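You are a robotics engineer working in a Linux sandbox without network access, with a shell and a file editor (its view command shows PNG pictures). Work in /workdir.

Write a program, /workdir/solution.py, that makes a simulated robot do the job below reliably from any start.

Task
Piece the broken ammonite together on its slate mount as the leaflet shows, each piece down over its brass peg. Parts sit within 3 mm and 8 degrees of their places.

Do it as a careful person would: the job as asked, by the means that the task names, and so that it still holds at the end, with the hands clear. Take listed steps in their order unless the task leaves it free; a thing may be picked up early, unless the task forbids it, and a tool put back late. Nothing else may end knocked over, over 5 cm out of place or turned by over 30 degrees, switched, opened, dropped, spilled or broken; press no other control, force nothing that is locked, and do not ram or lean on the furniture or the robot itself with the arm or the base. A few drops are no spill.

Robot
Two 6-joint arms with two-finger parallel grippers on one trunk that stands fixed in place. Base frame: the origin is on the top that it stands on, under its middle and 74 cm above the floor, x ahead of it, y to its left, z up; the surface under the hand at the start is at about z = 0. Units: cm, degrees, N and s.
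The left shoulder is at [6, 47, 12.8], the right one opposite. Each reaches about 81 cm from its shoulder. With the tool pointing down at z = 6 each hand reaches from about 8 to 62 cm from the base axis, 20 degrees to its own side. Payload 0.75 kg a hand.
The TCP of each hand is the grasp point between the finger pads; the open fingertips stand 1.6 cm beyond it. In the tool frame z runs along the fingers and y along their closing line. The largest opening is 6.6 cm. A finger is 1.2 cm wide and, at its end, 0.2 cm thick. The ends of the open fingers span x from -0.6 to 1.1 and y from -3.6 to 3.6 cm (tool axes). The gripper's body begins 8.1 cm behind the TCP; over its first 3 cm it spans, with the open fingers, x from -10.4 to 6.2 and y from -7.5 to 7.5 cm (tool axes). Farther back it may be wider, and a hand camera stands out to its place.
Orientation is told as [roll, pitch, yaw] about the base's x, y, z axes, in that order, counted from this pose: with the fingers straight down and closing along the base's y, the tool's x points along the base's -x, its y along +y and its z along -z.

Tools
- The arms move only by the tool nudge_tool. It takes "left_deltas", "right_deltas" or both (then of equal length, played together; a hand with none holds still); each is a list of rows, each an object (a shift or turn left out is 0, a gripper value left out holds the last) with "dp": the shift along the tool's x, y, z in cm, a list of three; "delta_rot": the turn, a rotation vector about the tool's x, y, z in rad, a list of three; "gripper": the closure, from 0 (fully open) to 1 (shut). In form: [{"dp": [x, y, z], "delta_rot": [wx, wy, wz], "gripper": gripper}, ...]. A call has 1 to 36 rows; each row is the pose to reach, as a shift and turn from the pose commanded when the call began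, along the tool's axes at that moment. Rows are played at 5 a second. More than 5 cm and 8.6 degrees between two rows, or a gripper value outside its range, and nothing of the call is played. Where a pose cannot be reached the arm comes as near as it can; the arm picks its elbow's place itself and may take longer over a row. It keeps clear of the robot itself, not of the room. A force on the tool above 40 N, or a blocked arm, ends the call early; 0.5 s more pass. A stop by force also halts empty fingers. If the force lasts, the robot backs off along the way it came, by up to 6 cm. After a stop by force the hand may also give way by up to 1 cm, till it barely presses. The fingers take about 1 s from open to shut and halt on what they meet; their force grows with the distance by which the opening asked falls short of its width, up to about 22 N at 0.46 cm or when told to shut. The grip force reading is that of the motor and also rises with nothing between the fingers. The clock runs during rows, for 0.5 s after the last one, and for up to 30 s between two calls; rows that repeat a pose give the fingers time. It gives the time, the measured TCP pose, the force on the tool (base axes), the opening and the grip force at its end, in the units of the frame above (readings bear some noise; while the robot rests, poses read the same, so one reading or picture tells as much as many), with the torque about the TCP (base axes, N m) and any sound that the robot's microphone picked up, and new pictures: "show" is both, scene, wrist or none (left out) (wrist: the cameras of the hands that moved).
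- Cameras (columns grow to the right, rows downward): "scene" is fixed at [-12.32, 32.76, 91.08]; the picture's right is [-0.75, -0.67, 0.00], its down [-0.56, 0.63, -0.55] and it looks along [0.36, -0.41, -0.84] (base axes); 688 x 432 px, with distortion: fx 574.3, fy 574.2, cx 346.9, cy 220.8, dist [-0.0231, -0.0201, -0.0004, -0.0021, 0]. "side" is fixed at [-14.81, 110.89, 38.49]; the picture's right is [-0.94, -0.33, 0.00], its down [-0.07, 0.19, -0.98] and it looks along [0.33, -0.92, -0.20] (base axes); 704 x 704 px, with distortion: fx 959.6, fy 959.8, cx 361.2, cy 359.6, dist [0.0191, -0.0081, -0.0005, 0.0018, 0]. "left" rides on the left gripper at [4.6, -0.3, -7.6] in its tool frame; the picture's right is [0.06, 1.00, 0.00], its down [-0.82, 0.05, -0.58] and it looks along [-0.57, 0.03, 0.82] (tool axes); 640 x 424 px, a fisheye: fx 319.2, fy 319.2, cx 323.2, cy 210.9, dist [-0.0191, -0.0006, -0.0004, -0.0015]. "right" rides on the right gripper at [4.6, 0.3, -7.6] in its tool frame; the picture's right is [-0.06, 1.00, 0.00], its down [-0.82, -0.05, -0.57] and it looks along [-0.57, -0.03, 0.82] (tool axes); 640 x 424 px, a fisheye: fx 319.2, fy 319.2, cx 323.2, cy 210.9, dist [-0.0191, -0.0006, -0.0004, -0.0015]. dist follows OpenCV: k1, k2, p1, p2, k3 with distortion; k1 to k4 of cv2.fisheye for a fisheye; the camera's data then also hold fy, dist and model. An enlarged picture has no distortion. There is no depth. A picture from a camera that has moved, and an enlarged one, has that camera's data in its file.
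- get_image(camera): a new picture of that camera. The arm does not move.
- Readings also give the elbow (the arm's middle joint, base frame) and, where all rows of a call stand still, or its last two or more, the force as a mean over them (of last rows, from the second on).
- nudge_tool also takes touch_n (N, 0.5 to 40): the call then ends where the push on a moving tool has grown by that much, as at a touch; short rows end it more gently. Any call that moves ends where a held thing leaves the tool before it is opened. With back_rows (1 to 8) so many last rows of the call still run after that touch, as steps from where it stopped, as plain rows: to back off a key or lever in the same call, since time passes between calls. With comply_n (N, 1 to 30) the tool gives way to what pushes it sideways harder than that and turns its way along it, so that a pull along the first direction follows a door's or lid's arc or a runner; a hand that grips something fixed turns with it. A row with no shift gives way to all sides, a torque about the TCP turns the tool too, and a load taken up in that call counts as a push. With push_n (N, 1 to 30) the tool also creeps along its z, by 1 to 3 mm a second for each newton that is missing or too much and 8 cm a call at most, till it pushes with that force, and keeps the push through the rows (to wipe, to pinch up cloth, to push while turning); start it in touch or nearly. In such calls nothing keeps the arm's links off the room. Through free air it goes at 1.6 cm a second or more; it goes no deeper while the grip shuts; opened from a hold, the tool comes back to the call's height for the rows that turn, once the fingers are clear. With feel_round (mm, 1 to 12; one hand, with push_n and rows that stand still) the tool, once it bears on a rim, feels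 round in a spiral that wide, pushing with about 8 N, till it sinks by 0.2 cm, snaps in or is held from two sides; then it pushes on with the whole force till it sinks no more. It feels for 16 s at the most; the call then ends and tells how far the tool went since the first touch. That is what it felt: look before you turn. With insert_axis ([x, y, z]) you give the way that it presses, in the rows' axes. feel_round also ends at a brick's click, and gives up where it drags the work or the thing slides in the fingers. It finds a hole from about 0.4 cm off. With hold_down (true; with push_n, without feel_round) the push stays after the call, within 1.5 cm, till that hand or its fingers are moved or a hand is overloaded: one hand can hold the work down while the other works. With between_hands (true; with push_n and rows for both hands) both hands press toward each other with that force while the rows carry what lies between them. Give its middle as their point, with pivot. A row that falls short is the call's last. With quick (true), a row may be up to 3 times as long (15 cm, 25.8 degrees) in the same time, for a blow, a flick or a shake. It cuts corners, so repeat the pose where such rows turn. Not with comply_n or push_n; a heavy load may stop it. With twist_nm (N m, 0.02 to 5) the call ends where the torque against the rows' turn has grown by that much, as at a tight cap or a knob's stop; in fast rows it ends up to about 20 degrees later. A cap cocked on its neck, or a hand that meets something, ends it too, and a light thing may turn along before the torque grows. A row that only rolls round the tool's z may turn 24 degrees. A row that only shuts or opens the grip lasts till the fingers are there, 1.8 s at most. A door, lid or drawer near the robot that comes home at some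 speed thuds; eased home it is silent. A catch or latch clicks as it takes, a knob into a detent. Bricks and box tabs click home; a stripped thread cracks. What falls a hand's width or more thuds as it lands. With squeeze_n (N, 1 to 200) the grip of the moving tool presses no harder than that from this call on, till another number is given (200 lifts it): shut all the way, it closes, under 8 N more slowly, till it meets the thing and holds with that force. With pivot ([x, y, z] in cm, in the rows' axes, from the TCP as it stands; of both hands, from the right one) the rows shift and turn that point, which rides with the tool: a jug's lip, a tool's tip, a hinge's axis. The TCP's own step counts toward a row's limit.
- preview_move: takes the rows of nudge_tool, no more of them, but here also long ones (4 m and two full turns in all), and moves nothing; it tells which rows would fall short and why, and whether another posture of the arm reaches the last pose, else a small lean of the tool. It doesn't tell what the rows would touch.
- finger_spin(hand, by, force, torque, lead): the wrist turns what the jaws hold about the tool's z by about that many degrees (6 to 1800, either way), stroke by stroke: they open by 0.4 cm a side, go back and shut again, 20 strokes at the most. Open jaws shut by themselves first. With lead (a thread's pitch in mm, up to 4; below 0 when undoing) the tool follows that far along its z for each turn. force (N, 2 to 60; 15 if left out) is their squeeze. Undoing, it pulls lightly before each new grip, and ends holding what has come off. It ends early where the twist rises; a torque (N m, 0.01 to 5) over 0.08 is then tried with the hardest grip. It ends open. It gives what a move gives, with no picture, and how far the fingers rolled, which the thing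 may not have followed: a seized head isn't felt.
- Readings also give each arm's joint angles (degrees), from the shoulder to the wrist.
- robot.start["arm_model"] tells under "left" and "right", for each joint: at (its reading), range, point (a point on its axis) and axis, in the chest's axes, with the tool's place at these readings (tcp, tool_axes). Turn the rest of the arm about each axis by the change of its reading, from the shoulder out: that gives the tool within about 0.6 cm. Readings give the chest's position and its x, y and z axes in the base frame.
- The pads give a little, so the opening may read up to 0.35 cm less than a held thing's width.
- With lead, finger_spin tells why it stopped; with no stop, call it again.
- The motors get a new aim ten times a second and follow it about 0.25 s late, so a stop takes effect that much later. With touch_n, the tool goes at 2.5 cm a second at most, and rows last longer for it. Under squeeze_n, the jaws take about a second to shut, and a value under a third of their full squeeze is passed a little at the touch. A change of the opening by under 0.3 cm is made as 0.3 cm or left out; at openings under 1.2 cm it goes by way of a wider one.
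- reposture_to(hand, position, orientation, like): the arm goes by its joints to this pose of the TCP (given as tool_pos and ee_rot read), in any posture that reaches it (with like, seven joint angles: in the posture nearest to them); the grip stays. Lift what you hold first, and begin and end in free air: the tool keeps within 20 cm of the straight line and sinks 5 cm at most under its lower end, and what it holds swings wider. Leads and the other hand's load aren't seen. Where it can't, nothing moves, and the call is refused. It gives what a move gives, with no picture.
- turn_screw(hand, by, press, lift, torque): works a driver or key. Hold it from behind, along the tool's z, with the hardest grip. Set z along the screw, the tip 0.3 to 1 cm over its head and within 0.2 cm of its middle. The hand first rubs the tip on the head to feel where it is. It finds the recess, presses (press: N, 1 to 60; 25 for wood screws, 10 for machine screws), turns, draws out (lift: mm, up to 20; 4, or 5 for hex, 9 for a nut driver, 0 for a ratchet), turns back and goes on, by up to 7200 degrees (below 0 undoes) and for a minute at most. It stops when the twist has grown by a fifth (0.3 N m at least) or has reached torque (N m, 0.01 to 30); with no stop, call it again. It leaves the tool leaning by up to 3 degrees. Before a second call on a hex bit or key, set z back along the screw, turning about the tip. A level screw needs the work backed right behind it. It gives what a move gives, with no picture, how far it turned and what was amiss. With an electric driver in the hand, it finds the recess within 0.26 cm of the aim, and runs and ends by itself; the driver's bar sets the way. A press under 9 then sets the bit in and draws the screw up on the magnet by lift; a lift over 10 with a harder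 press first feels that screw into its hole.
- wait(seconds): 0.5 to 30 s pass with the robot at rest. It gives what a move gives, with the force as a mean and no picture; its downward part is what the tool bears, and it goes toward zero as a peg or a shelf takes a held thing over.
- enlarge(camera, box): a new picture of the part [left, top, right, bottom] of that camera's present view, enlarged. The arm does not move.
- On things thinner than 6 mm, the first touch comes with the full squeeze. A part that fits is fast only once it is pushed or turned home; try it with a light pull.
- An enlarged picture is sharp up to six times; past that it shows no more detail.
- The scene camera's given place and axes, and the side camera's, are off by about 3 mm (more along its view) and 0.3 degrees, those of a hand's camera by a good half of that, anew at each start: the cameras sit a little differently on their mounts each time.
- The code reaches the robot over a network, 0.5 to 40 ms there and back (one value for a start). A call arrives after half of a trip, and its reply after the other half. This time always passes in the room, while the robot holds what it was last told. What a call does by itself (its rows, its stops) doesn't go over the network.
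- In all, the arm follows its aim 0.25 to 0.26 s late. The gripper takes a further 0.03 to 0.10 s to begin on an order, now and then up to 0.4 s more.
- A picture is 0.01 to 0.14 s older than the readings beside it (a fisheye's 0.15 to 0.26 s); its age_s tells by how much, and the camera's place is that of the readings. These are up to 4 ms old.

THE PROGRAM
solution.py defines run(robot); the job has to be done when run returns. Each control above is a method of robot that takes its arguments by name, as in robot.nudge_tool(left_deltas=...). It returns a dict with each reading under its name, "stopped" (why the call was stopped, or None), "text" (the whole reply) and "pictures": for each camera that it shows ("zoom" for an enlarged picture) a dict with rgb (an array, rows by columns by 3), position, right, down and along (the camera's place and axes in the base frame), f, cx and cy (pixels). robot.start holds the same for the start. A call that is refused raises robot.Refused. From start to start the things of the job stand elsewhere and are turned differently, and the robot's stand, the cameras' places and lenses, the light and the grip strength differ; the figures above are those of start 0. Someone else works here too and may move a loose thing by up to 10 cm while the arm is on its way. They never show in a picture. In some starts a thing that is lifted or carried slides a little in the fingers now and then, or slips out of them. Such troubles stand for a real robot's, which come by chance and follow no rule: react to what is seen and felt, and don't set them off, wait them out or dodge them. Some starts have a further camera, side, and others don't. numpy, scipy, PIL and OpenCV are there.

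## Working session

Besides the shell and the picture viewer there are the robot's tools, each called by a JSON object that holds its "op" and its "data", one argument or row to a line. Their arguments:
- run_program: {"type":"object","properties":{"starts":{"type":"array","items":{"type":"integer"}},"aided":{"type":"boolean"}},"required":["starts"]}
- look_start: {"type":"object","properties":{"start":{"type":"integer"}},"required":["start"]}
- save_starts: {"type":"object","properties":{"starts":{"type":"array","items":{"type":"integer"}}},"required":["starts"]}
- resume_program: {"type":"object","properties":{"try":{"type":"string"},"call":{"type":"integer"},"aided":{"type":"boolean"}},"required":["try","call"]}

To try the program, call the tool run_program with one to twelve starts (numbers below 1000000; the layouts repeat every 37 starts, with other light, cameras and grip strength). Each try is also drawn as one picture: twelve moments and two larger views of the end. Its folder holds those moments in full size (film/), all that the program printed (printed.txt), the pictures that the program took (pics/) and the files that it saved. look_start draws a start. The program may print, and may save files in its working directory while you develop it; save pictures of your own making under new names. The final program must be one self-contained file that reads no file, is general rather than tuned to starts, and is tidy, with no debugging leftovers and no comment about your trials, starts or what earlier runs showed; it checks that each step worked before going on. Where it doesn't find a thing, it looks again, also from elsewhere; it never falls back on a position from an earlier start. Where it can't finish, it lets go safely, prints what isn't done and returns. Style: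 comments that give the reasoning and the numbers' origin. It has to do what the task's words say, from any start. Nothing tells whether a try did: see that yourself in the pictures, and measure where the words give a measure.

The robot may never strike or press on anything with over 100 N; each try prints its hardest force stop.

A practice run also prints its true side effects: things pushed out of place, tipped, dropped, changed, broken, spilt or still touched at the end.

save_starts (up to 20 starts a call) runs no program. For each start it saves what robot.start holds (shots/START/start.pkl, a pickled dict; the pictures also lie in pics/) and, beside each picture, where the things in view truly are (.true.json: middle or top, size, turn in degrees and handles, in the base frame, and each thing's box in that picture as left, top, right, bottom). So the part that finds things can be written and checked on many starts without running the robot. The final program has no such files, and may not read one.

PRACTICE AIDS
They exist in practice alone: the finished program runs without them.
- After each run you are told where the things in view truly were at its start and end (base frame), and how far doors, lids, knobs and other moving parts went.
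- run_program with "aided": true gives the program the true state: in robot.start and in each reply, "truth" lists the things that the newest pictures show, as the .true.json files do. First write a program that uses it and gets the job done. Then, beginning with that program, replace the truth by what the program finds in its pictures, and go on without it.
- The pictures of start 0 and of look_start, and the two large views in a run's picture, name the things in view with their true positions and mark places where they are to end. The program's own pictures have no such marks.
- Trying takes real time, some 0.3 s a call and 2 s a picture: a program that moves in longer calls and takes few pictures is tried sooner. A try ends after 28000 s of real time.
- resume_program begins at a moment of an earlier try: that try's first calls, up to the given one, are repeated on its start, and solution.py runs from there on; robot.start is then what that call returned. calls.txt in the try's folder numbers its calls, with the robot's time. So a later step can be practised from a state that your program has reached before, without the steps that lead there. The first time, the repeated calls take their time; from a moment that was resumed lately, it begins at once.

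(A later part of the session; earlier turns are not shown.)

{"op": "run_program", "data": {
  "starts": [1012,1013,1014,1015,1016,1017,1018,1019,1020,1021,1022,1023]
}}

```text
start 1012: the program ran to its end; ended at 1011 s after 480 calls; force stops 0; side effects: none; picture: runs/030_start1012/film.png
truly, at the start (base frame, cm): slate mount middle [31.9, -5.6, 1.8], turned 4.0 degrees; ammonite piece middle [48.1, -39.3, 2.5], turned 85.0 degrees; ammonite piece middle [39.7, 26.3, 2.7], turned 8.0 degrees; ammonite piece middle [26.1, 18.3, 2.5], turned -112.0 degrees; ammonite piece middle [26.4, -25.6, 2.4], turned 160.0 degrees; ammonite piece middle [34.5, -35.1, 2.2], turned 80.0 degrees; ammonite piece middle [44.9, 16.0, 2.1], turned 96.0 degrees; ammonite piece middle [25.7, -39.7, 2.0], turned -30.0 degrees; ammonite piece middle [27.1, 28.6, 1.9], turned 158.0 degrees; ammonite piece middle [34.4, 17.2, 1.8], turned -77.0 degrees; ammonite leaflet middle [59.9, 0.3, 13.3], turned -95.0 degrees; fossil board middle [33.6, 22.1, 0.4], turned -92.0 degrees; fossil board middle [33.5, -33.5, 0.4], turned -90.0 degrees
truly, at the end (base frame, cm): slate mount middle [31.9, -5.6, 1.8], turned 4.0 degrees; ammonite piece middle [36.7, -11.0, 3.6], turned -138.0 degrees; ammonite piece middle [28.9, -12.6, 3.5], turned 170.0 degrees; ammonite piece middle [23.6, -8.0, 3.3], turned 116.0 degrees; ammonite piece middle [24.0, -1.7, 3.2], turned 66.0 degrees; ammonite piece middle [28.7, 1.6, 3.0], turned 14.0 degrees; ammonite piece middle [33.6, 0.1, 2.9], turned -39.0 degrees; ammonite piece middle [35.2, -4.1, 2.8], turned -92.0 degrees; ammonite piece middle [33.0, -7.7, 2.7], turned -143.0 degrees; ammonite piece middle [29.4,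 -8.2, 2.6], turned 165.0 degrees; duster middle [29.7, -59.6, 2.3], its own corners [[35.3, -58.7, 0.1], [30.0, -68.4, 0.8], [25.6, -68.2, 0.1], [31.3, -48.8, 0.9]], 19% lying open; fossil board middle [33.5, -33.5, 0.4], turned -90.0 degrees; fossil board middle [33.6, 22.1, 0.4], turned -92.0 degrees
piece 2: it has slid too far in the fingers
piece 2: it has slid too far in the fingers
piece 2: it has slid too far in the fingers
piece 2: it has slid too far in the fingers
All nine pieces sit on their pegs.

start 1013: the program ran to its end; ended at 938 s after 432 calls; force stops 0; side effects: none; picture: runs/030_start1013/film.png
truly, at the start (base frame, cm): slate mount middle [28.0, -6.2, 1.8], turned -90.0 degrees; ammonite piece middle [46.2, -39.1, 2.8], turned 6.0 degrees; ammonite piece middle [44.8, 26.8, 2.7], turned 11.0 degrees; ammonite piece middle [26.6, 16.6, 2.5], turned -69.0 degrees; ammonite piece middle [22.7, -27.5, 2.4], turned 17.0 degrees; ammonite piece middle [43.3, -27.1, 2.2], turned -31.0 degrees; ammonite piece middle [39.9, 14.7, 2.1], turned 98.0 degrees; ammonite piece middle [25.8, -40.9, 2.0], turned -26.0 degrees; ammonite piece middle [28.3, 26.0, 1.9], turned 108.0 degrees; ammonite piece middle [34.4, 16.6, 1.8], turned -88.0 degrees; fossil board middle [33.8, 23.4, 0.4], turned -91.0 degrees; ammonite leaflet middle [61.5, 1.8, 13.3], turned -89.0 degrees; fossil board middle [33.0, -34.1, 0.4], turned -86.0 degrees
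truly, at the end (base frame, cm): slate mount middle [28.0, -6.2, 1.8], turned -90.0 degrees; ammonite piece middle [22.2, -10.6, 3.6], turned 128.0 degrees; ammonite piece middle [21.2, -2.9, 3.5], turned 77.0 degrees; ammonite piece middle [26.0, 2.2, 3.3], turned 25.0 degrees; ammonite piece middle [32.3, 1.5, 3.2], turned -29.0 degrees; ammonite piece middle [35.3, -3.3, 3.0], turned -80.0 degrees; ammonite piece middle [33.6, -8.2, 2.9], turned -132.0 degrees; ammonite piece middle [29.1, -9.6, 2.8], turned 178.0 degrees; ammonite piece middle [25.7, -7.3, 2.7], turned 124.0 degrees; ammonite piece middle [25.5, -3.5, 2.6], turned 72.0 degrees; duster middle [29.7, -59.6, 2.3], its own corners [[35.3, -58.7, 0.1], [30.0, -68.4, 0.8], [25.6, -68.2, 0.1], [31.3, -48.8, 0.9]], 19% lying open; fossil board middle [33.0, -34.1, 0.4], turned -86.0 degrees; fossil board middle [33.8, 23.4, 0.4], turned -91.0 degrees
piece 2: it is not in the fingers
piece 5: the right arm stopped: stopped in row 5 (right hand): the held thing left the tool; the commanded pose is now the measured one
piece 7: the left arm stopped: stopped in row 17 (left hand): the held thing left the tool; the commanded pose is now the measured one
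All nine pieces sit on their pegs.

start 1014: the program ran to its end; ended at 677 s after 345 calls; force stops 0; side effects: none; picture: runs/030_start1014/film.png
truly, at the start (base frame, cm): slate mount middle [34.0, -4.9, 1.8], turned -4.0 degrees; ammonite piece middle [46.0, -39.6, 2.8], turned -161.0 degrees; ammonite piece middle [44.3, 26.6, 2.7], turned 173.0 degrees; ammonite piece middle [26.1, 17.4, 2.5], turned -110.0 degrees; ammonite piece middle [26.3, -21.1, 1.9], turned -175.0 degrees; ammonite piece middle [42.8, -27.9, 2.2], turned 39.0 degrees; ammonite piece middle [40.5, 16.4, 2.1], turned -95.0 degrees; ammonite piece middle [12.6, -23.3, 1.2], turned -116.0 degrees; ammonite piece middle [26.7, 27.7, 1.9], turned 160.0 degrees; ammonite piece middle [34.5, 16.6, 1.8], turned -75.0 degrees; fossil board middle [33.5, 21.5, 0.4], turned -90.0 degrees; ammonite leaflet middle [61.1, 0.9, 13.3], turned -88.0 degrees; fossil board middle [33.5, -33.5, 0.4], turned -90.0 degrees
truly, at the end (base frame, cm): slate mount middle [34.0, -4.9, 1.8], turned -4.0 degrees; ammonite piece middle [38.0, -10.9, 3.6], turned -146.0 degrees; ammonite piece middle [30.2, -11.5, 3.5], turned 163.0 degrees; ammonite piece middle [25.4, -6.2, 3.3], turned 110.0 degrees; ammonite piece middle [26.6, 0.0, 3.2], turned 57.0 degrees; ammonite piece middle [31.7, 2.7, 3.0], turned 6.0 degrees; ammonite piece middle [36.4, 0.6, 2.9], turned -47.0 degrees; ammonite piece middle [37.5, -4.0, 2.8], turned -97.0 degrees; ammonite piece middle [34.9, -7.2, 2.7], turned -153.0 degrees; ammonite piece middle [31.1, -7.2, 2.6], turned 161.0 degrees; duster middle [29.7, -59.6, 2.3], its own corners [[35.3, -58.7, 0.1], [30.1, -68.4, 0.8], [25.6, -68.2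, 0.1], [31.3, -48.8, 0.9]], 19% lying open; fossil board middle [33.5, -33.5, 0.4], turned -90.0 degrees; fossil board middle [33.5, 21.5, 0.4], turned -90.0 degrees
All nine pieces sit on their pegs.

start 1015: the program ran to its end; ended at 760 s after 370 calls; force stops 0; side effects: none; picture: runs/030_start1015/film.png
truly, at the start (base frame, cm): slate mount middle [32.1, -6.6, 1.8], turned 6.0 degrees; ammonite piece middle [47.9, -37.4, 2.7], turned -8.0 degrees; ammonite piece middle [36.2, 27.1, 2.7], turned -15.0 degrees; ammonite piece middle [34.4, 19.6, 2.5], turned 3.0 degrees; ammonite piece middle [22.0, -24.2, 2.4], turned -1.0 degrees; ammonite piece middle [34.6, -34.1, 2.2], turned 145.0 degrees; ammonite piece middle [43.7, 18.0, 2.1], turned -170.0 degrees; ammonite piece middle [25.7, -39.7, 2.0], turned -30.0 degrees; ammonite piece middle [26.1, 26.6, 1.9], turned 162.0 degrees; ammonite piece middle [34.8, 11.6, 1.8], turned 162.0 degrees; fossil board middle [33.2, 20.7, 0.4], turned -88.0 degrees; ammonite leaflet middle [62.0, -3.6, 13.3], turned -90.0 degrees; fossil board middle [33.5, -33.5, 0.4], turned -90.0 degrees
truly, at the end (base frame, cm): slate mount middle [32.1, -6.6, 1.8], turned 6.0 degrees; ammonite piece middle [37.1, -11.8, 3.6], turned -136.0 degrees; ammonite piece middle [29.4, -13.7, 3.5], turned 172.0 degrees; ammonite piece middle [23.9, -9.3, 3.3], turned 120.0 degrees; ammonite piece middle [24.0, -2.9, 3.2], turned 68.0 degrees; ammonite piece middle [28.5, 0.5, 3.0], turned 16.0 degrees; ammonite piece middle [33.5, -0.8, 2.9], turned -36.0 degrees; ammonite piece middle [35.4, -5.1, 2.8], turned -88.0 degrees; ammonite piece middle [33.3, -8.8, 2.7], turned -140.0 degrees; ammonite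 piece middle [29.6, -9.3, 2.6], turned 168.0 degrees; duster middle [29.7, -59.6, 2.3], its own corners [[35.3, -58.7, 0.1], [30.0, -68.4, 0.8], [25.6, -68.2, 0.1], [31.3, -48.8, 0.9]], 19% lying open; fossil board middle [33.5, -33.5, 0.4], turned -90.0 degrees; fossil board middle [33.2, 20.7, 0.4], turned -88.0 degrees
piece 3: it is not in the fingers
All nine pieces sit on their pegs.

start 1016: the program ran to its end; ended at 659 s after 321 calls; force stops 0; side effects: none; picture: runs/030_start1016/film.png
truly, at the start (base frame, cm): slate mount middle [31.8, -5.6, 1.8], turned -90.0 degrees; ammonite piece middle [36.2, -39.4, 2.8], turned 131.0 degrees; ammonite piece middle [45.3, 27.2, 2.7], turned -120.0 degrees; ammonite piece middle [26.1, 17.4, 2.5], turned -110.0 degrees; ammonite piece middle [20.1, -28.7, 2.4], turned -172.0 degrees; ammonite piece middle [31.7, -26.4, 2.2], turned 48.0 degrees; ammonite piece middle [42.3, 16.3, 2.1], turned 80.0 degrees; ammonite piece middle [26.1, -38.7, 2.0], turned -179.0 degrees; ammonite piece middle [26.7, 27.7, 1.9], turned 160.0 degrees; ammonite piece middle [34.2, 21.2, 1.8], turned 18.0 degrees; fossil board middle [33.5, 21.5, 0.4], turned -90.0 degrees; ammonite leaflet middle [61.0, -4.1, 13.3], turned -92.0 degrees; fossil board middle [33.2, -34.8, 0.4], turned -86.0 degrees
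truly, at the end (base frame, cm): slate mount middle [31.8, -5.6, 1.8], turned -90.0 degrees; ammonite piece middle [26.0, -10.0, 3.6], turned 129.0 degrees; ammonite piece middle [25.0, -2.3, 3.5], turned 76.0 degrees; ammonite piece middle [29.9, 2.8, 3.3], turned 25.0 degrees; ammonite piece middle [36.1, 2.1, 3.2], turned -28.0 degrees; ammonite piece middle [39.2, -2.7, 3.0], turned -80.0 degrees; ammonite piece middle [37.4, -7.6, 2.9], turned -131.0 degrees; ammonite piece middle [33.0, -9.0, 2.8], turned 177.0 degrees; ammonite piece middle [29.6, -6.6, 2.7], turned 124.0 degrees; ammonite piece middle [29.3, -3.0, 2.6], turned 72.0 degrees; duster middle [29.7, -59.6, 2.3], its own corners [[35.3, -58.7, 0.1], [30.0, -68.4, 0.8], [25.6, -68.2, 0.1], [31.3, -48.8, 0.9]], 19% lying open; fossil board middle [33.2, -34.8, 0.4], turned -86.0 degrees; fossil board middle [33.5, 21.5, 0.4], turned -90.0 degrees
All nine pieces sit on their pegs.

start 1017: the program ran to its end; ended at 655 s after 324 calls; force stops 0; side effects: none; picture: runs/030_start1017/film.png
truly, at the start (base frame, cm): slate mount middle [32.5, -1.0, 1.8], turned -90.0 degrees; ammonite piece middle [42.0, -35.3, 2.8], turned 5.0 degrees; ammonite piece middle [39.3, 31.0, 2.7], turned 10.0 degrees; ammonite piece middle [26.1, 22.4, 2.5], turned -110.0 degrees; ammonite piece middle [17.3, -20.8, 1.6], turned -103.0 degrees; ammonite piece middle [35.6, -19.0, 2.2], turned -27.0 degrees; ammonite piece middle [38.3, 17.3, 2.1], turned -122.0 degrees; ammonite piece middle [25.8, -34.7, 2.0], turned -30.0 degrees; ammonite piece middle [26.7, 32.7, 1.9], turned 160.0 degrees; ammonite piece middle [36.3, 24.4, 1.8], turned 171.0 degrees; fossil board middle [33.5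, 26.5, 0.4], turned -90.0 degrees; fossil board middle [33.5, -28.5, 0.4], turned -90.0 degrees; ammonite leaflet middle [61.3, 0.1, 13.3], turned -85.0 degrees
truly, at the end (base frame, cm): slate mount middle [32.5, -1.0, 1.8], turned -90.0 degrees; ammonite piece middle [26.7, -5.5, 3.6], turned 128.0 degrees; ammonite piece middle [25.7, 2.3, 3.5], turned 77.0 degrees; ammonite piece middle [30.6, 7.5, 3.3], turned 24.0 degrees; ammonite piece middle [36.9, 6.7, 3.2], turned -28.0 degrees; ammonite piece middle [39.9, 1.9, 3.0], turned -80.0 degrees; ammonite piece middle [38.1, -3.0, 2.9], turned -132.0 degrees; ammonite piece middle [33.7, -4.4, 2.8], turned 176.0 degrees; ammonite piece middle [30.3, -2.0, 2.7], turned 124.0 degrees; ammonite piece middle [30.1, 1.8, 2.6], turned 75.0 degrees; duster middle [29.7, -54.6, 2.3], its own corners [[35.3, -53.7, 0.1], [30.1, -63.4, 0.8], [25.6, -63.2, 0.1], [31.3, -43.8, 0.9]], 19% lying open; fossil board middle [33.5, -28.5, 0.4], turned -90.0 degrees; fossil board middle [33.5, 26.5, 0.4], turned -90.0 degrees
All nine pieces sit on their pegs.

start 1018: the program ran to its end; ended at 796 s after 393 calls; force stops 0; side effects: none; picture: runs/030_start1018/film.png
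truly, at the start (base frame, cm): slate mount middle [32.5, -6.0, 1.8], turned -90.0 degrees; ammonite piece middle [46.4, -38.3, 2.8], turned 180.0 degrees; ammonite piece middle [36.1, 25.5, 2.7], turned 157.0 degrees; ammonite piece middle [26.1, 17.4, 2.5], turned -110.0 degrees; ammonite piece middle [16.0, -27.0, 1.6], turned -81.0 degrees; ammonite piece middle [42.4, -23.0, 2.2], turned 2.0 degrees; ammonite piece middle [44.5, 11.5, 2.1], turned 155.0 degrees; ammonite piece middle [25.8, -39.7, 2.0], turned -30.0 degrees; ammonite piece middle [26.7, 27.7, 1.9], turned 160.0 degrees; ammonite piece middle [34.5, 16.6, 1.8], turned -75.0 degrees; fossil board middle [33.5, 21.5, 0.4], turned -90.0 degrees; ammonite leaflet middle [60.9, -9.5, 13.3], turned -87.0 degrees; fossil board middle [33.5, -33.5, 0.4], turned -90.0 degrees
truly, at the end (base frame, cm): slate mount middle [32.5, -6.0, 1.8], turned -90.0 degrees; ammonite piece middle [26.7, -10.4, 3.6], turned 128.0 degrees; ammonite piece middle [25.7, -2.6, 3.5], turned 76.0 degrees; ammonite piece middle [30.6, 2.4, 3.3], turned 24.0 degrees; ammonite piece middle [36.9, 1.7, 3.2], turned -27.0 degrees; ammonite piece middle [39.9, -3.1, 3.0], turned -80.0 degrees; ammonite piece middle [38.1, -7.9, 2.9], turned -132.0 degrees; ammonite piece middle [33.7, -9.3, 2.8], turned 176.0 degrees; ammonite piece middle [30.4, -7.0, 2.7], turned 124.0 degrees; ammonite piece middle [30.0, -3.2, 2.6], turned 72.0 degrees; duster middle [29.7, -59.6, 2.3], its own corners [[35.3, -58.7, 0.1], [30.1, -68.4, 0.8], [25.6, -68.2, 0.1], [31.3, -48.8, 0.9]], 19% lying open; fossil board middle [33.5, -33.5, 0.4], turned -90.0 degrees; fossil board middle [33.5, 21.5, 0.4], turned -90.0 degrees
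piece 9: the right arm stopped: stopped in row 6 (right hand): the held thing left the tool; the commanded pose is now the measured one
All nine pieces sit on their pegs.

start 1019: the program ran to its end; ended at 800 s after 375 calls; force stops 0; side effects: none; picture: runs/030_start1019/film.png
truly, at the start (base frame, cm): slate mount middle [33.1, -5.6, 1.8], turned -88.0 degrees; ammonite piece middle [44.8, -37.0, 2.8], turned 27.0 degrees; ammonite piece middle [45.6, 27.6, 2.7], turned 110.0 degrees; ammonite piece middle [26.1, 17.4, 2.5], turned -110.0 degrees; ammonite piece middle [22.2, -27.6, 2.4], turned -99.0 degrees; ammonite piece middle [44.6, -26.5, 2.2], turned -115.0 degrees; ammonite piece middle [44.9, 16.9, 2.1], turned 43.0 degrees; ammonite piece middle [25.8, -39.7, 2.0], turned -30.0 degrees; ammonite piece middle [36.7, 14.4, 1.9], turned -106.0 degrees; ammonite piece middle [34.9, 21.6, 1.8], turned 69.0 degrees; fossil board middle [33.5, 21.5, 0.4], turned -90.0 degrees; ammonite leaflet middle [62.1, -9.1, 13.3], turned -90.0 degrees; fossil board middle [33.5, -33.5, 0.4], turned -90.0 degrees
truly, at the end (base frame, cm): slate mount middle [33.1, -5.6, 1.8], turned -88.0 degrees; ammonite piece middle [27.5, -10.3, 3.6], turned 131.0 degrees; ammonite piece middle [26.1, -2.5, 3.5], turned 79.0 degrees; ammonite piece middle [30.9, 2.8, 3.3], turned 26.0 degrees; ammonite piece middle [37.2, 2.2, 3.2], turned -25.0 degrees; ammonite piece middle [40.4, -2.4, 3.0], turned -78.0 degrees; ammonite piece middle [38.8, -7.4, 2.9], turned -129.0 degrees; ammonite piece middle [34.5, -8.9, 2.8], turned 179.0 degrees; ammonite piece middle [31.0, -6.7, 2.7], turned 127.0 degrees; ammonite piece middle [30.5, -2.9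, 2.6], turned 74.0 degrees; duster middle [29.7, -59.6, 2.3], its own corners [[35.3, -58.7, 0.1], [30.1, -68.4, 0.8], [25.6, -68.2, 0.1], [31.3, -48.8, 0.9]], 19% lying open; fossil board middle [33.5, -33.5, 0.4], turned -90.0 degrees; fossil board middle [33.5, 21.5, 0.4], turned -90.0 degrees
piece 4: it has slid too far in the fingers
All nine pieces sit on their pegs.

start 1020: the program ran to its end; ended at 672 s after 336 calls; force stops 0; side effects: none; picture: runs/030_start1020/film.png
truly, at the start (base frame, cm): slate mount middle [32.2, -5.2, 1.8], turned -90.0 degrees; ammonite piece middle [58.3, -35.0, 2.0], turned -158.0 degrees; ammonite piece middle [39.4, 25.9, 2.7], turned 10.0 degrees; ammonite piece middle [26.1, 17.4, 2.5], turned -110.0 degrees; ammonite piece middle [25.8, -25.9, 2.4], turned -80.0 degrees; ammonite piece middle [33.1, -29.9, 2.2], turned 58.0 degrees; ammonite piece middle [45.0, 17.1, 2.1], turned -138.0 degrees; ammonite piece middle [25.9, -40.2, 2.0], turned -35.0 degrees; ammonite piece middle [30.9, 28.4, 1.9], turned -95.0 degrees; ammonite piece middle [35.7, 15.1, 1.8], turned 121.0 degrees; fossil board middle [33.5, 21.5, 0.4], turned -90.0 degrees; ammonite leaflet middle [62.0, -0.7, 13.3], turned -89.0 degrees; fossil board middle [34.2, -34.8, 0.4], turned -95.0 degrees
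truly, at the end (base frame, cm): slate mount middle [32.2, -5.2, 1.8], turned -90.0 degrees; ammonite piece middle [26.5, -9.7, 3.6], turned 128.0 degrees; ammonite piece middle [25.4, -1.8, 3.5], turned 77.0 degrees; ammonite piece middle [30.3, 3.3, 3.3], turned 24.0 degrees; ammonite piece middle [36.6, 2.6, 3.2], turned -28.0 degrees; ammonite piece middle [39.7, -2.3, 3.0], turned -80.0 degrees; ammonite piece middle [37.8, -7.2, 2.9], turned -132.0 degrees; ammonite piece middle [33.5, -8.6, 2.8], turned 177.0 degrees; ammonite piece middle [30.0, -6.2, 2.7], turned 124.0 degrees; ammonite piece middle [29.8, -2.4, 2.6], turned 73.0 degrees; duster middle [29.7, -59.6, 2.3], its own corners [[35.3, -58.7, 0.1], [30.0, -68.4, 0.8], [25.6, -68.2, 0.1], [31.3, -48.8, 0.9]], 19% lying open; fossil board middle [34.2, -34.8, 0.4], turned -95.0 degrees; fossil board middle [33.5, 21.5, 0.4], turned -90.0 degrees
All nine pieces sit on their pegs.

start 1021: the program ran to its end; ended at 726 s after 345 calls; force stops 0; side effects: none; picture: runs/030_start1021/film.png
truly, at the start (base frame, cm): slate mount middle [31.4, -0.8, 1.8], turned -90.0 degrees; ammonite piece middle [35.4, -34.4, 2.8], turned -85.0 degrees; ammonite piece middle [44.3, 30.6, 2.7], turned -123.0 degrees; ammonite piece middle [26.8, 23.1, 2.5], turned -112.0 degrees; ammonite piece middle [23.5, -20.0, 2.4], turned -145.0 degrees; ammonite piece middle [44.2, -21.8, 2.2], turned 23.0 degrees; ammonite piece middle [41.6, 20.3, 2.1], turned -62.0 degrees; ammonite piece middle [26.2, -34.7, 2.0], turned -26.0 degrees; ammonite piece middle [27.7, 33.4, 1.9], turned 158.0 degrees; ammonite piece middle [35.1, 22.0, 1.8], turned -77.0 degrees; ammonite leaflet middle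 [62.1, 1.4, 13.3], turned -87.0 degrees; fossil board middle [34.3, 27.0, 0.4], turned -92.0 degrees; fossil board middle [33.5, -28.1, 0.4], turned -86.0 degrees
truly, at the end (base frame, cm): slate mount middle [31.4, -0.8, 1.8], turned -90.0 degrees; ammonite piece middle [25.7, -5.1, 3.6], turned 128.0 degrees; ammonite piece middle [24.6, 2.6, 3.5], turned 77.0 degrees; ammonite piece middle [29.5, 7.7, 3.3], turned 24.0 degrees; ammonite piece middle [35.9, 6.9, 3.2], turned -28.0 degrees; ammonite piece middle [38.8, 2.0, 3.0], turned -79.0 degrees; ammonite piece middle [37.1, -2.8, 2.9], turned -132.0 degrees; ammonite piece middle [32.6, -4.1, 2.8], turned 176.0 degrees; ammonite piece middle [29.2, -1.8, 2.7], turned 124.0 degrees; ammonite piece middle [29.0, 2.0, 2.6], turned 73.0 degrees; duster middle [29.7, -54.6, 2.3], its own corners [[35.3, -53.7, 0.1], [30.0, -63.4, 0.8], [25.6, -63.2, 0.1], [31.3, -43.8, 0.9]], 19% lying open; fossil board middle [34.3, 27.0, 0.4], turned -92.0 degrees; fossil board middle [33.5, -28.1, 0.4], turned -86.0 degrees
All nine pieces sit on their pegs.

start 1022: the program ran to its end; ended at 687 s after 344 calls; force stops 0; side effects: none; picture: runs/030_start1022/film.png
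truly, at the start (base frame, cm): slate mount middle [34.3, 9.6, 1.8], turned -90.0 degrees; ammonite piece middle [32.6, -13.2, 2.8], turned 173.0 degrees; ammonite piece middle [43.3, 40.4, 2.7], turned 178.0 degrees; ammonite piece middle [26.5, 33.2, 2.5], turned -113.0 degrees; ammonite piece middle [18.8, -11.2, 2.0], turned -44.0 degrees; ammonite piece middle [43.1, -11.9, 2.2], turned 51.0 degrees; ammonite piece middle [41.2, 28.6, 2.1], turned -79.0 degrees; ammonite piece middle [25.7, -24.7, 2.0], turned -30.0 degrees; ammonite piece middle [30.9, 43.0, 1.9], turned 52.0 degrees; ammonite piece middle [33.3, 28.1, 1.8], turned 109.0 degrees; duster middle [29.7, -44.6, 2.3], its own corners [[35.3, -43.7, 0.1], [30.0, -53.4, 0.8], [25.6, -53.2, 0.1], [31.3, -33.8, 0.9]], 19% lying open; fossil board middle [34.0, 37.0, 0.4], turned -93.0 degrees; fossil board middle [33.5, -18.5, 0.4], turned -90.0 degrees
truly, at the end (base frame, cm): slate mount middle [34.3, 9.5, 1.8], turned -90.0 degrees; ammonite piece middle [28.5, 5.1, 3.6], turned 127.0 degrees; ammonite piece middle [27.6, 13.0, 3.5], turned 75.0 degrees; ammonite piece middle [32.5, 18.0, 3.3], turned 23.0 degrees; ammonite piece middle [38.8, 17.2, 3.2], turned -29.0 degrees; ammonite piece middle [41.8, 12.3, 3.0], turned -80.0 degrees; ammonite piece middle [40.0, 7.6, 2.9], turned -132.0 degrees; ammonite piece middle [35.5, 6.1, 2.8], turned 175.0 degrees; ammonite piece middle [32.1, 8.5, 2.7], turned 123.0 degrees; ammonite piece middle [31.9, 12.3, 2.6], turned 73.0 degrees; duster middle [29.7, -44.6, 2.3], its own corners [[35.3, -43.7, 0.1], [30.0, -53.4, 0.8], [25.6, -53.2, 0.1], [31.3, -33.8, 0.9]], 19% lying open; fossil board middle [34.0, 37.0, 0.4], turned -93.0 degrees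; fossil board middle [33.5, -18.5, 0.4], turned -90.0 degrees
All nine pieces sit on their pegs.

start 1023: the program ran to its end; ended at 686 s after 342 calls; force stops 0; side effects: none; picture: runs/030_start1023/film.png
truly, at the start (base frame, cm): slate mount middle [31.5, -6.7, 1.8], turned -87.0 degrees; ammonite piece middle [37.4, -37.7, 2.8], turned 156.0 degrees; ammonite piece middle [45.2, 25.6, 2.7], turned -88.0 degrees; ammonite piece middle [26.2, 18.1, 2.5], turned -113.0 degrees; ammonite piece middle [13.6, -21.7, 1.6], turned 85.0 degrees; ammonite piece middle [32.2, -25.8, 2.2], turned 147.0 degrees; ammonite piece middle [42.3, 16.2, 2.1], turned 77.0 degrees; ammonite piece middle [25.7, -39.7, 2.0], turned -30.0 degrees; ammonite piece middle [26.9, 26.2, 1.9], turned 10.0 degrees; ammonite piece middle [36.1, 19.7, 1.8], turned 159.0 degrees; fossil board middle [33.8, 21.9, 0.4], turned -93.0 degrees; ammonite leaflet middle [61.2, -1.8, 13.3], turned -94.0 degrees; fossil board middle [33.5, -33.5, 0.4], turned -90.0 degrees
truly, at the end (base frame, cm): slate mount middle [31.5, -6.7, 1.8], turned -87.0 degrees; ammonite piece middle [26.0, -11.5, 3.6], turned 131.0 degrees; ammonite piece middle [24.5, -3.8, 3.5], turned 79.0 degrees; ammonite piece middle [29.2, 1.6, 3.3], turned 27.0 degrees; ammonite piece middle [35.6, 1.2, 3.2], turned -24.0 degrees; ammonite piece middle [38.8, -3.5, 3.0], turned -76.0 degrees; ammonite piece middle [37.2, -8.4, 2.9], turned -128.0 degrees; ammonite piece middle [32.9, -10.0, 2.8], turned 180.0 degrees; ammonite piece middle [29.4, -7.9, 2.7], turned 125.0 degrees; ammonite piece middle [28.9, -4.1, 2.6], turned 75.0 degrees; duster middle [29.7, -59.6, 2.3], its own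 corners [[35.3, -58.7, 0.1], [30.0, -68.4, 0.8], [25.6, -68.2, 0.1], [31.3, -48.8, 0.9]], 19% lying open; fossil board middle [33.5, -33.5, 0.4], turned -90.0 degrees; fossil board middle [33.8, 21.9, 0.4], turned -93.0 degrees
All nine pieces sit on their pegs.
```

```bash
cd /workdir
python - <<'E'
import numpy as np
D={
1012:((31.9,-5.6,4),[(36.7,-11.0,3.6,-138),(28.9,-12.6,3.5,170),(23.6,-8.0,3.3,116),(24.0,-1.7,3.2,66),(28.7,1.6,3.0,14),(33.6,0.1,2.9,-39),(35.2,-4.1,2.8,-92),(33.0,-7.7,2.7,-143),(29.4,-8.2,2.6,165)]),
1013:((28.0,-6.2,-90),[(22.2,-10.6,3.6,128),(21.2,-2.9,3.5,77),(26.0,2.2,3.3,25),(32.3,1.5,3.2,-29),(35.3,-3.3,3.0,-80),(33.6,-8.2,2.9,-132),(29.1,-9.6,2.8,178),(25.7,-7.3,2.7,124),(25.5,-3.5,2.6,72)]),
1014:((34.0,-4.9,-4),[(38.0,-10.9,3.6,-146),(30.2,-11.5,3.5,163),(25.4,-6.2,3.3,110),(26.6,0.0,3.2,57),(31.7,2.7,3.0,6),(36.4,0.6,2.9,-47),(37.5,-4.0,2.8,-97),(34.9,-7.2,2.7,-153),(31.1,-7.2,2.6,161)]),
1015:((32.1,-6.6,6),[(37.1,-11.8,3.6,-136),(29.4,-13.7,3.5,172),(23.9,-9.3,3.3,120),(24.0,-2.9,3.2,68),(28.5,0.5,3.0,16),(33.5,-0.8,2.9,-36),(35.4,-5.1,2.8,-88),(33.3,-8.8,2.7,-140),(29.6,-9.3,2.6,168)]),
1016:((31.8,-5.6,-90),[(26.0,-10.0,3.6,129),(25.0,-2.3,3.5,76),(29.9,2.8,3.3,25),(36.1,2.1,3.2,-28),(39.2,-2.7,3.0,-80),(37.4,-7.6,2.9,-131),(33.0,-9.0,2.8,177),(29.6,-6.6,2.7,124),(29.3,-3.0,2.6,72)]),
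1017:((32.5,-1.0,-90),[(26.7,-5.5,3.6,128),(25.7,2.3,3.5,77),(30.6,7.5,3.3,24),(36.9,6.7,3.2,-28),(39.9,1.9,3.0,-80),(38.1,-3.0,2.9,-132),(33.7,-4.4,2.8,176),(30.3,-2.0,2.7,124),(30.1,1.8,2.6,75)]),
1018:((32.5,-6.0,-90),[(26.7,-10.4,3.6,128),(25.7,-2.6,3.5,76),(30.6,2.4,3.3,24),(36.9,1.7,3.2,-27),(39.9,-3.1,3.0,-80),(38.1,-7.9,2.9,-132),(33.7,-9.3,2.8,176),(30.4,-7.0,2.7,124),(30.0,-3.2,2.6,72)]),
1019:((33.1,-5.6,-88),[(27.5,-10.3,3.6,131),(26.1,-2.5,3.5,79),(30.9,2.8,3.3,26),(37.2,2.2,3.2,-25),(40.4,-2.4,3.0,-78),(38.8,-7.4,2.9,-129),(34.5,-8.9,2.8,179),(31.0,-6.7,2.7,127),(30.5,-2.9,2.6,74)]),
1020:((32.2,-5.2,-90),[(26.5,-9.7,3.6,128),(25.4,-1.8,3.5,77),(30.3,3.3,3.3,24),(36.6,2.6,3.2,-28),(39.7,-2.3,3.0,-80),(37.8,-7.2,2.9,-132),(33.5,-8.6,2.8,177),(30.0,-6.2,2.7,124),(29.8,-2.4,2.6,73)]),
1021:((31.4,-0.8,-90),[(25.7,-5.1,3.6,128),(24.6,2.6,3.5,77),(29.5,7.7,3.3,24),(35.9,6.9,3.2,-28),(38.8,2.0,3.0,-79),(37.1,-2.8,2.9,-132),(32.6,-4.1,2.8,176),(29.2,-1.8,2.7,124),(29.0,2.0,2.6,73)]),
1022:((34.3,9.5,-90),[(28.5,5.1,3.6,127),(27.6,13.0,3.5,75),(32.5,18.0,3.3,23),(38.8,17.2,3.2,-29),(41.8,12.3,3.0,-80),(40.0,7.6,2.9,-132),(35.5,6.1,2.8,175),(32.1,8.5,2.7,123),(31.9,12.3,2.6,73)]),
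1023:((31.5,-6.7,-87),[(26.0,-11.5,3.6,131),(24.5,-3.8,3.5,79),(29.2,1.6,3.3,27),(35.6,1.2,3.2,-24),(38.8,-3.5,3.0,-76),(37.2,-8.4,2.9,-128),(32.9,-10.0,2.8,180),(29.4,-7.9,2.7,125),(28.9,-4.1,2.6,75)]),
}
R=np.array([(-5.8,-4.45,3.6,128),(-6.85,3.35,3.5,76),(-1.9,8.4,3.3,24),(4.4,7.7,3.2,-28),(7.4,2.85,3.0,-80),(5.6,-1.95,2.9,-132),(1.2,-3.4,2.8,176),(-2.2,-1.0,2.7,124),(-2.5,2.8,2.6,72)])
for s,(m,p) in D.items():
    p=np.array(p);a=np.radians(m[2]+90);c,n=np.cos(a),np.sin(a)
    e=R[:,:2]@np.array([[c,n],[-n,c]])+m[:2]
    d=np.hypot(*(p[:,:2]-e).T); dy=(p[:,3]-R[:,3]-m[2]-90+180)%360-180
    print(s,'max xy %.2f'%d.max(),'max dz %.1f'%abs(p[:,2]-R[:,2]).max(),'max yaw %.0f'%abs(dy).max())
E
grep -n "STEPS_PER_PIECE\|SURVEYS" src/*.py | head -4; grep -n -B3 -A3 "slid too far" src/e_job.py; grep -l "slid too far" runs/02[0-8]*/printed.txt | xargs grep -c "slid too far"; cat src/d_plan.py
```

```text
1012 max xy 0.16 max dz 0.0 max yaw 2
1013 max xy 0.14 max dz 0.0 max yaw 2
1014 max xy 0.10 max dz 0.0 max yaw 3
1015 max xy 0.13 max dz 0.0 max yaw 0
1016 max xy 0.20 max dz 0.0 max yaw 1
1017 max xy 0.10 max dz 0.0 max yaw 3
1018 max xy 0.10 max dz 0.0 max yaw 1
1019 max xy 0.10 max dz 0.0 max yaw 1
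1020 max xy 0.11 max dz 0.0 max yaw 1
1021 max xy 0.18 max dz 0.0 max yaw 1
1022 max xy 0.21 max dz 0.0 max yaw 1
1023 max xy 0.11 max dz 0.0 max yaw 2
src/e_job.py:19:STEPS_PER_PIECE, SURVEYS = 16, 8
src/e_job.py:173:        if self.surveys > SURVEYS:
src/e_job.py:530:        while self.unseated and steps[self.unseated[0]] < STEPS_PER_PIECE:
424-        for offset in PEG_SEARCH:
425-            tool = seat @ inv(self.held)
426-            if self.jutting(k, seat) > 0 or lean_of(tool) > 38 * DEG or not arm.attains(tool):
427:                raise Setback("it has slid too far in the fingers")
428-            # The piece comes down a little outward of its place, where the gap between the broken
429-            # faces is wider, and moves in just above the peg.
430-            over = seat @ shift(*(offset - drift), PEG_HEIGHT + 0.35)
runs/025_start182/printed.txt:1
runs/025_start183/printed.txt:2
runs/025_start184/printed.txt:2
runs/025_start185/printed.txt:2
runs/025_start186/printed.txt:1
runs/025_start187/printed.txt:1
runs/026_start183/printed.txt:1
runs/026_start185/printed.txt:2
runs/026_start186/printed.txt:1
runs/026_start189/printed.txt:1
runs/026_start190/printed.txt:1
runs/027_start195/printed.txt:1
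runs/028_start198/printed.txt:1
runs/028_start201/printed.txt:1
# ----------------------------------------------------------------------------------------- planning

CARRY_HEIGHT = 6.8      # of a carried piece's underside: 1.5 cm over the tallest thing in its way
SKEW = -math.atan(math.log(2.1) / (2 * math.pi))    # the centre line runs outward by this angle
PAD = shift(0.2, 0, 0.9)                            # the spot of the pads that is to bear
EASY_LEAN = 27 * DEG    # leaning this much, the tool can swing all round within the wrist's range
# The gripper's body, from the robot's data sheet: the fingers' rail and, across it, the housing.
# The last points are the corners of the wrist.
BODY = np.array([(x, y, -8.1) for x in np.linspace(-10.4, 6.2, 15)
                 for y in np.linspace(-7.5, 7.5, 13) if abs(x) < 4 or abs(y) < 4]
                + [(x, y, -20) for x in (-4, 4) for y in (-4, 4)])
# How a piece can be set down.  Of its ends, the thin one makes the steadier foot.  Tipped sideways
# by less than 50 degrees it sinks on to its underside, and a hand can lean just enough for that.
FLAT, UPSIDE_DOWN, *TIPPED = [turn(x=roll * DEG) @ turn(z=-SKEW) for roll in (0, 180, 39, -39)]
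STANDING = turn(y=-90 * DEG) @ turn(z=SECTOR / 2)

# The tool's pose is given in the piece's frame.  With no place, the piece goes to its seat; with
# an opening of zero, it is pushed to its place.
Step = collections.namedtuple("Step", "arm tool opening place", defaults=(None, None))
NO_WAY = math.inf, None


def ways_to_pinch(k, arms):
    """Across the piece's width or its height, at or near its middle, and from all round.  A small
    piece is taken less deep, which keeps the fingertips 0.5 cm above the ground."""
    options = []
    for along, side, pitch, flip in itertools.product((0, -0.18, 0.18), (0, 90),
                                                      range(-180, 180, 6), (0, 180)):
        tool = (inv(SEAT[k]) @ seat_pose(k + along) @ MIDDLE[k] @ turn(z=SKEW) @ turn(x=side * DEG)
                @ turn(y=pitch * DEG) @ turn(z=flip * DEG)
                @ shift(z=max(1.2 - MIDDLE[k][2, 3], 0)) @ DOWN @ inv(PAD))
        options += [(6 * abs(along), Step(arm, tool)) for arm in arms]
    return options


def lean_of(tool):
    return math.pi - tilt_of(tool)


def eased(tool):
    """The tool's pose with no more than an easy lean."""
    excess, axis = lean_of(tool) - EASY_LEAN, np.cross(tool[2, :3], [0, 0, 1])
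    return tool @ turn(*excess * axis / norm(axis)) if excess > 0 else tool


def lowest(k, pose):
    return apply(pose, SHAPE[k][::4])[..., 2].min()


def lowest_tip(tool, opening):
    return min(apply(tool, rings[0])[:, 2].min() for rings in fingers(opening))


def swung(k, pose, tool, pitch):
    """A piece's pose, turned by some degrees about the pads' closing line, on the same ground."""
    turned = pose @ tool @ PAD @ turn(y=pitch * DEG) @ inv(tool @ PAD)
    return shift(z=lowest(k, pose) - lowest(k, turned)) @ turned


def raised(pose, height):
    return shift(z=max(height - pose[2, 3], 0)) @ pose


def overhang(tool):
    """How far out the foot of the leaflet has to be for the gripper's body to clear it.  The
    leaflet stands behind the work and leans back by 0.73 cm for each cm of height."""
    x, _, z = apply(tool, BODY).T
    return (x - 0.7 * z).max()


def far_edge(mount):
    return mount[0, 3] + abs(mount[0, :2]) @ SLATE_HALF


def cheapest(options):
    return min(options, key=FIRST, default=NO_WAY)


def weighed(options, cost_of):
    """The options with a further cost added, without those that it rules out."""
    options = ((cost + cost_of(step), step) for cost, step in options)
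    return [option for option in options if option[0] < math.inf]


class Planner:
    """Chooses the next step that brings piece k nearer to its seat.

    Options are (cost, Step).  Costs are points: 1 is a little awkward, 7 means touching something.
    """

    def __init__(self, mount, seated, loose, k):
        self.mount, self.to_mount, self.k, self.lying = mount, inv(mount), k, loose[k]
        bodies = [apply(pose, SHAPE[j][::2]) for j, pose in loose.items() if j != k]
        bodies += [apply(mount @ SEAT[j], SHAPE[j][::2]) for j in seated] + mount_bodies(mount, ())
        points = np.vstack([rings.reshape(-1, 3) for rings in bodies])
        self.obstacles, self.footprints = cKDTree(points), cKDTree(points[:, :2])

    def clearance(self, points):
        """The distance from these points to the slate and to what stands about, up to 2 cm."""
        local = apply(self.to_mount, points)
        to_slate = np.maximum((abs(local[..., :2]) - SLATE_HALF).max(-1), local[..., 2] + 0.3)
        to_things = self.obstacles.query(points, distance_upper_bound=2)[0]
        return min(to_slate.min(), to_things.min(), 2)

    def room(self, pose):
        """How much free slate there is around the piece.  Fingers may be out beyond the slate's
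        edge or over its label, so these count as 1.3 cm farther off."""
        outline = apply(pose, ROUGH[self.k][:, ::2].reshape(-1, 3))
        local = apply(self.to_mount, outline)[:, :2]
        to_step = min((SLATE_HALF - abs(local)).min(), (local - LABEL_CORNER).max(1).min())
        return min(self.footprints.query(outline[:, :2])[0].min(), to_step + 1.3)

    def free_spots(self, resting):
        """Poses on the slate with room for a piece that rests like this, the roomiest first."""
        spots = [self.mount @ level_pose(x, y, 0, yaw * DEG) for x, y, yaw in
                 itertools.product(range(-11, 12, 2), range(-10, 11, 2), range(0, 360, 30))]
        rooms = [(self.room(spot @ resting), spot) for spot in spots]
        return [spot for room, spot in sorted(rooms, key=FIRST, reverse=True) if room >= 1]

    def leaning(self, piece, step):
        """The cost of the tool's lean at a piece; its body has to stay above the piece's ground."""
        tool = piece @ step.tool
        if apply(tool, BODY)[:, 2].min() < lowest(self.k, piece) + 0.6:
            return math.inf
        return (lean_of(tool) / (25 * DEG)) ** 2

    def crowding(self, piece, step):
        """The cost of leaning and stretching, of the gripper's body coming near things or the
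        leaflet, and of any part of the arm coming near the robot's trunk."""
        tool, cost = piece @ step.tool, self.leaning(piece, step)
        lifted = shift(z=CARRY_HEIGHT - lowest(self.k, piece)) @ tool
        if not (cost < math.inf and step.arm.reaches(tool, lifted, eased(lifted))):
            return math.inf
        body = apply(tool, BODY)
        clearance = min(self.clearance(body), body[:, 2].min() - BOARD_TOP)
        if clearance < 0.6:
            return math.inf
        open_table = max(far_edge(self.mount), apply(piece, ROUGH[self.k])[..., 0].max())
        stretch = 35 - step.arm.joints_for(tool)[2] / DEG
        links = np.linspace(step.arm.shoulder, body[-4:].mean(0), 30)
        to_trunk = norm(np.r_[body, links][:, :2]).min()
        return (cost + 4 * max(0, 1.8 - clearance) + max(0, overhang(tool) - open_table)
                + 2 * max(0, 7 - to_trunk) + 0.1 * max(0, stretch))

    def touching(self, tool, opening):
        """The cost of the open fingers coming near other things or the side of the slate."""
        wedges = np.array([np.linspace(rings[0], rings[1], 14) for rings in fingers(opening)])
        return 12 * max(0, 0.6 - self.clearance(apply(tool, wedges)))

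    def pinching(self, step):
        """The same where the piece lies, and that of their passing close by the piece itself."""
        narrowed = 2 * HALF_WIDTH[self.k] + 2 - step.opening
        return self.touching(self.lying @ step.tool, step.opening) + 0.8 * narrowed

    @staticmethod
    def repeating(failed, step):
        """The cost of a grip much like one that has just failed."""
        return sum(3 for other in failed if angle_between(other.tool, step.tool) < 20 * DEG
                   and norm(other.tool[:3, 3] - step.tool[:3, 3]) < 0.5)

    def by_way_of_slate(self, best, picks, onward, detour, attitude, resting):
        """The better of `best` and a detour: with one of the `picks` the piece is set on the slate
        in this attitude and comes to rest, and one of the `onward` grips takes it up again."""
        attitude, resting = (pose @ inv(MIDDLE[self.k]) for pose in (attitude, resting))
        attitude, resting = (shift(z=-lowest(self.k, pose)) @ pose for pose in (attitude, resting))
        picks = [option for option in picks if self.leaning(attitude, option[1]) < math.inf]
        if cheapest(picks)[0] + detour >= best[0]:
            return best
        onward = [option for option in onward if self.leaning(resting, option[1]) < math.inf]
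        least = (cheapest(weighed(picks, partial(self.leaning, attitude)))[0]
                 + cheapest(weighed(onward, partial(self.leaning, resting)))[0])
        for spot in self.free_spots(resting):
            if least + detour >= best[0]:
                break
            cost, step = cheapest(weighed(picks, partial(self.crowding, spot @ attitude)))
            if cost + detour < best[0]:
                cost += cheapest(weighed(onward, partial(self.crowding, spot @ resting)))[0]
                cost += self.touching(spot @ attitude @ step.tool, 2 * HALF_WIDTH[self.k] + 1.3)
                best = cheapest([best, (cost + detour, step._replace(place=spot @ attitude))])
                detour += 0.05      # later spots are tighter, and the search has to end
        return best

    def ways_to_slide(self, arms):
        """A piece that has fallen against the slate's side leaves no room for a finger there.  The
        shut fingertips can push it along that side, toward the robot, to the open table."""
        points = apply(self.lying, ROUGH[self.k]).reshape(-1, 3)
        centre = points.mean(0)
        offset = centre - self.mount[:3, 3]
        beyond = abs(offset @ self.mount[:3, :2]) - SLATE_HALF
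        if not 0 < beyond.max() < HALF_WIDTH[self.k] + 0.8 or beyond.min() > 0.5:
            return []
        along, away = self.mount[:3, np.argsort(beyond)].T
        along, away = -along * np.sign(along @ centre), away * np.sign(away @ offset)
        tips = centre + along * (((points - centre) @ along).min() - 1.3)
        tips[2] = max(tips[2] - 0.4, BOARD_TOP + 0.3)
        # It goes until it is past the corner, but only 8 cm before the next look.
        distance = min(8, SLATE_HALF[beyond.argmin()] - along @ offset + 3.5)
        place = shift(*distance * (along + 0.05 * away)) @ self.lying
        options = []
        for arm, pitch, flip in itertools.product(arms, range(-36, 37, 6), (0, 180)):
            tool = (level_pose(*tips, math.atan2(along[1], along[0])) @ turn(y=pitch * DEG)
                    @ turn(z=flip * DEG) @ DOWN @ shift(-PAD[0, 3], 0, -FINGERTIP))
            step = Step(arm, inv(self.lying) @ tool, 0, place)
            cost = max(self.crowding(self.lying, step), self.crowding(place, step))
            options.append((cost + self.touching(tool, 0), step))
        return options

    def place_for(self, grip):
        """The pose in which a held piece is put back where it lay.  If it has swung too far in the
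        fingers for the hand to bring it level, it is set on one end and sinks back from there."""
        options = []
        for pitch in range(-90, 91, 10):
            place = swung(self.k, self.lying, grip.tool, pitch)
            cost = min(self.crowding(place, grip), 50 + lean_of(place @ grip.tool) / DEG)
            options.append((cost + abs(pitch) / 7, place))
        return cheapest(options)[1]

    def plan(self, arms, failed):
        """Each arm reaches only part of the mount.  So a piece may have to be laid on the slate
        first, to be taken from there by the other hand or with another grip.

        One grip can turn a piece by a quarter at the most.  So one that has fallen on its side is
        set down tipped, and one that lies upside down is stood on its end first; where it lies
        too tight for that, it is moved to the open slate as it is.
        """
        grips, seat = ways_to_pinch(self.k, arms), self.mount @ SEAT[self.k]
        picks = []
        for cost, step in weighed(grips, partial(self.crowding, self.lying)):
            cost += self.repeating(failed, step)
            openings = [(cost, step._replace(opening=2 * HALF_WIDTH[self.k] + gap))
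                        for gap in (2.0, 1.3, 0.8)]
            picks.append(cheapest(weighed(openings, self.pinching)))

        def seating(step):
            return self.crowding(seat, step) if lean_of(step.tool) < EASY_LEAN else math.inf

        best, onward = cheapest(weighed(picks, seating)), weighed(grips, seating)
        for detour, attitudes, resting in ((4, [FLAT] + TIPPED, FLAT), (10, [STANDING], STANDING),
                                           (22, [UPSIDE_DOWN], UPSIDE_DOWN)):
            for attitude in attitudes:
                best = self.by_way_of_slate(best, picks, onward, detour, attitude, resting)
            onward = weighed(grips, partial(self.leaning, resting))
        if failed:      # the longer sliding goes on, the sooner a grip gets another turn
            best = cheapest([best] + weighed(self.ways_to_slide(arms), lambda _: 1.5 * len(failed)))
        self.cost = best[0]  #DEV
        if best[0] == math.inf:
            raise Setback("no hand can take it from where it lies to its seat")
        return best[1]
```

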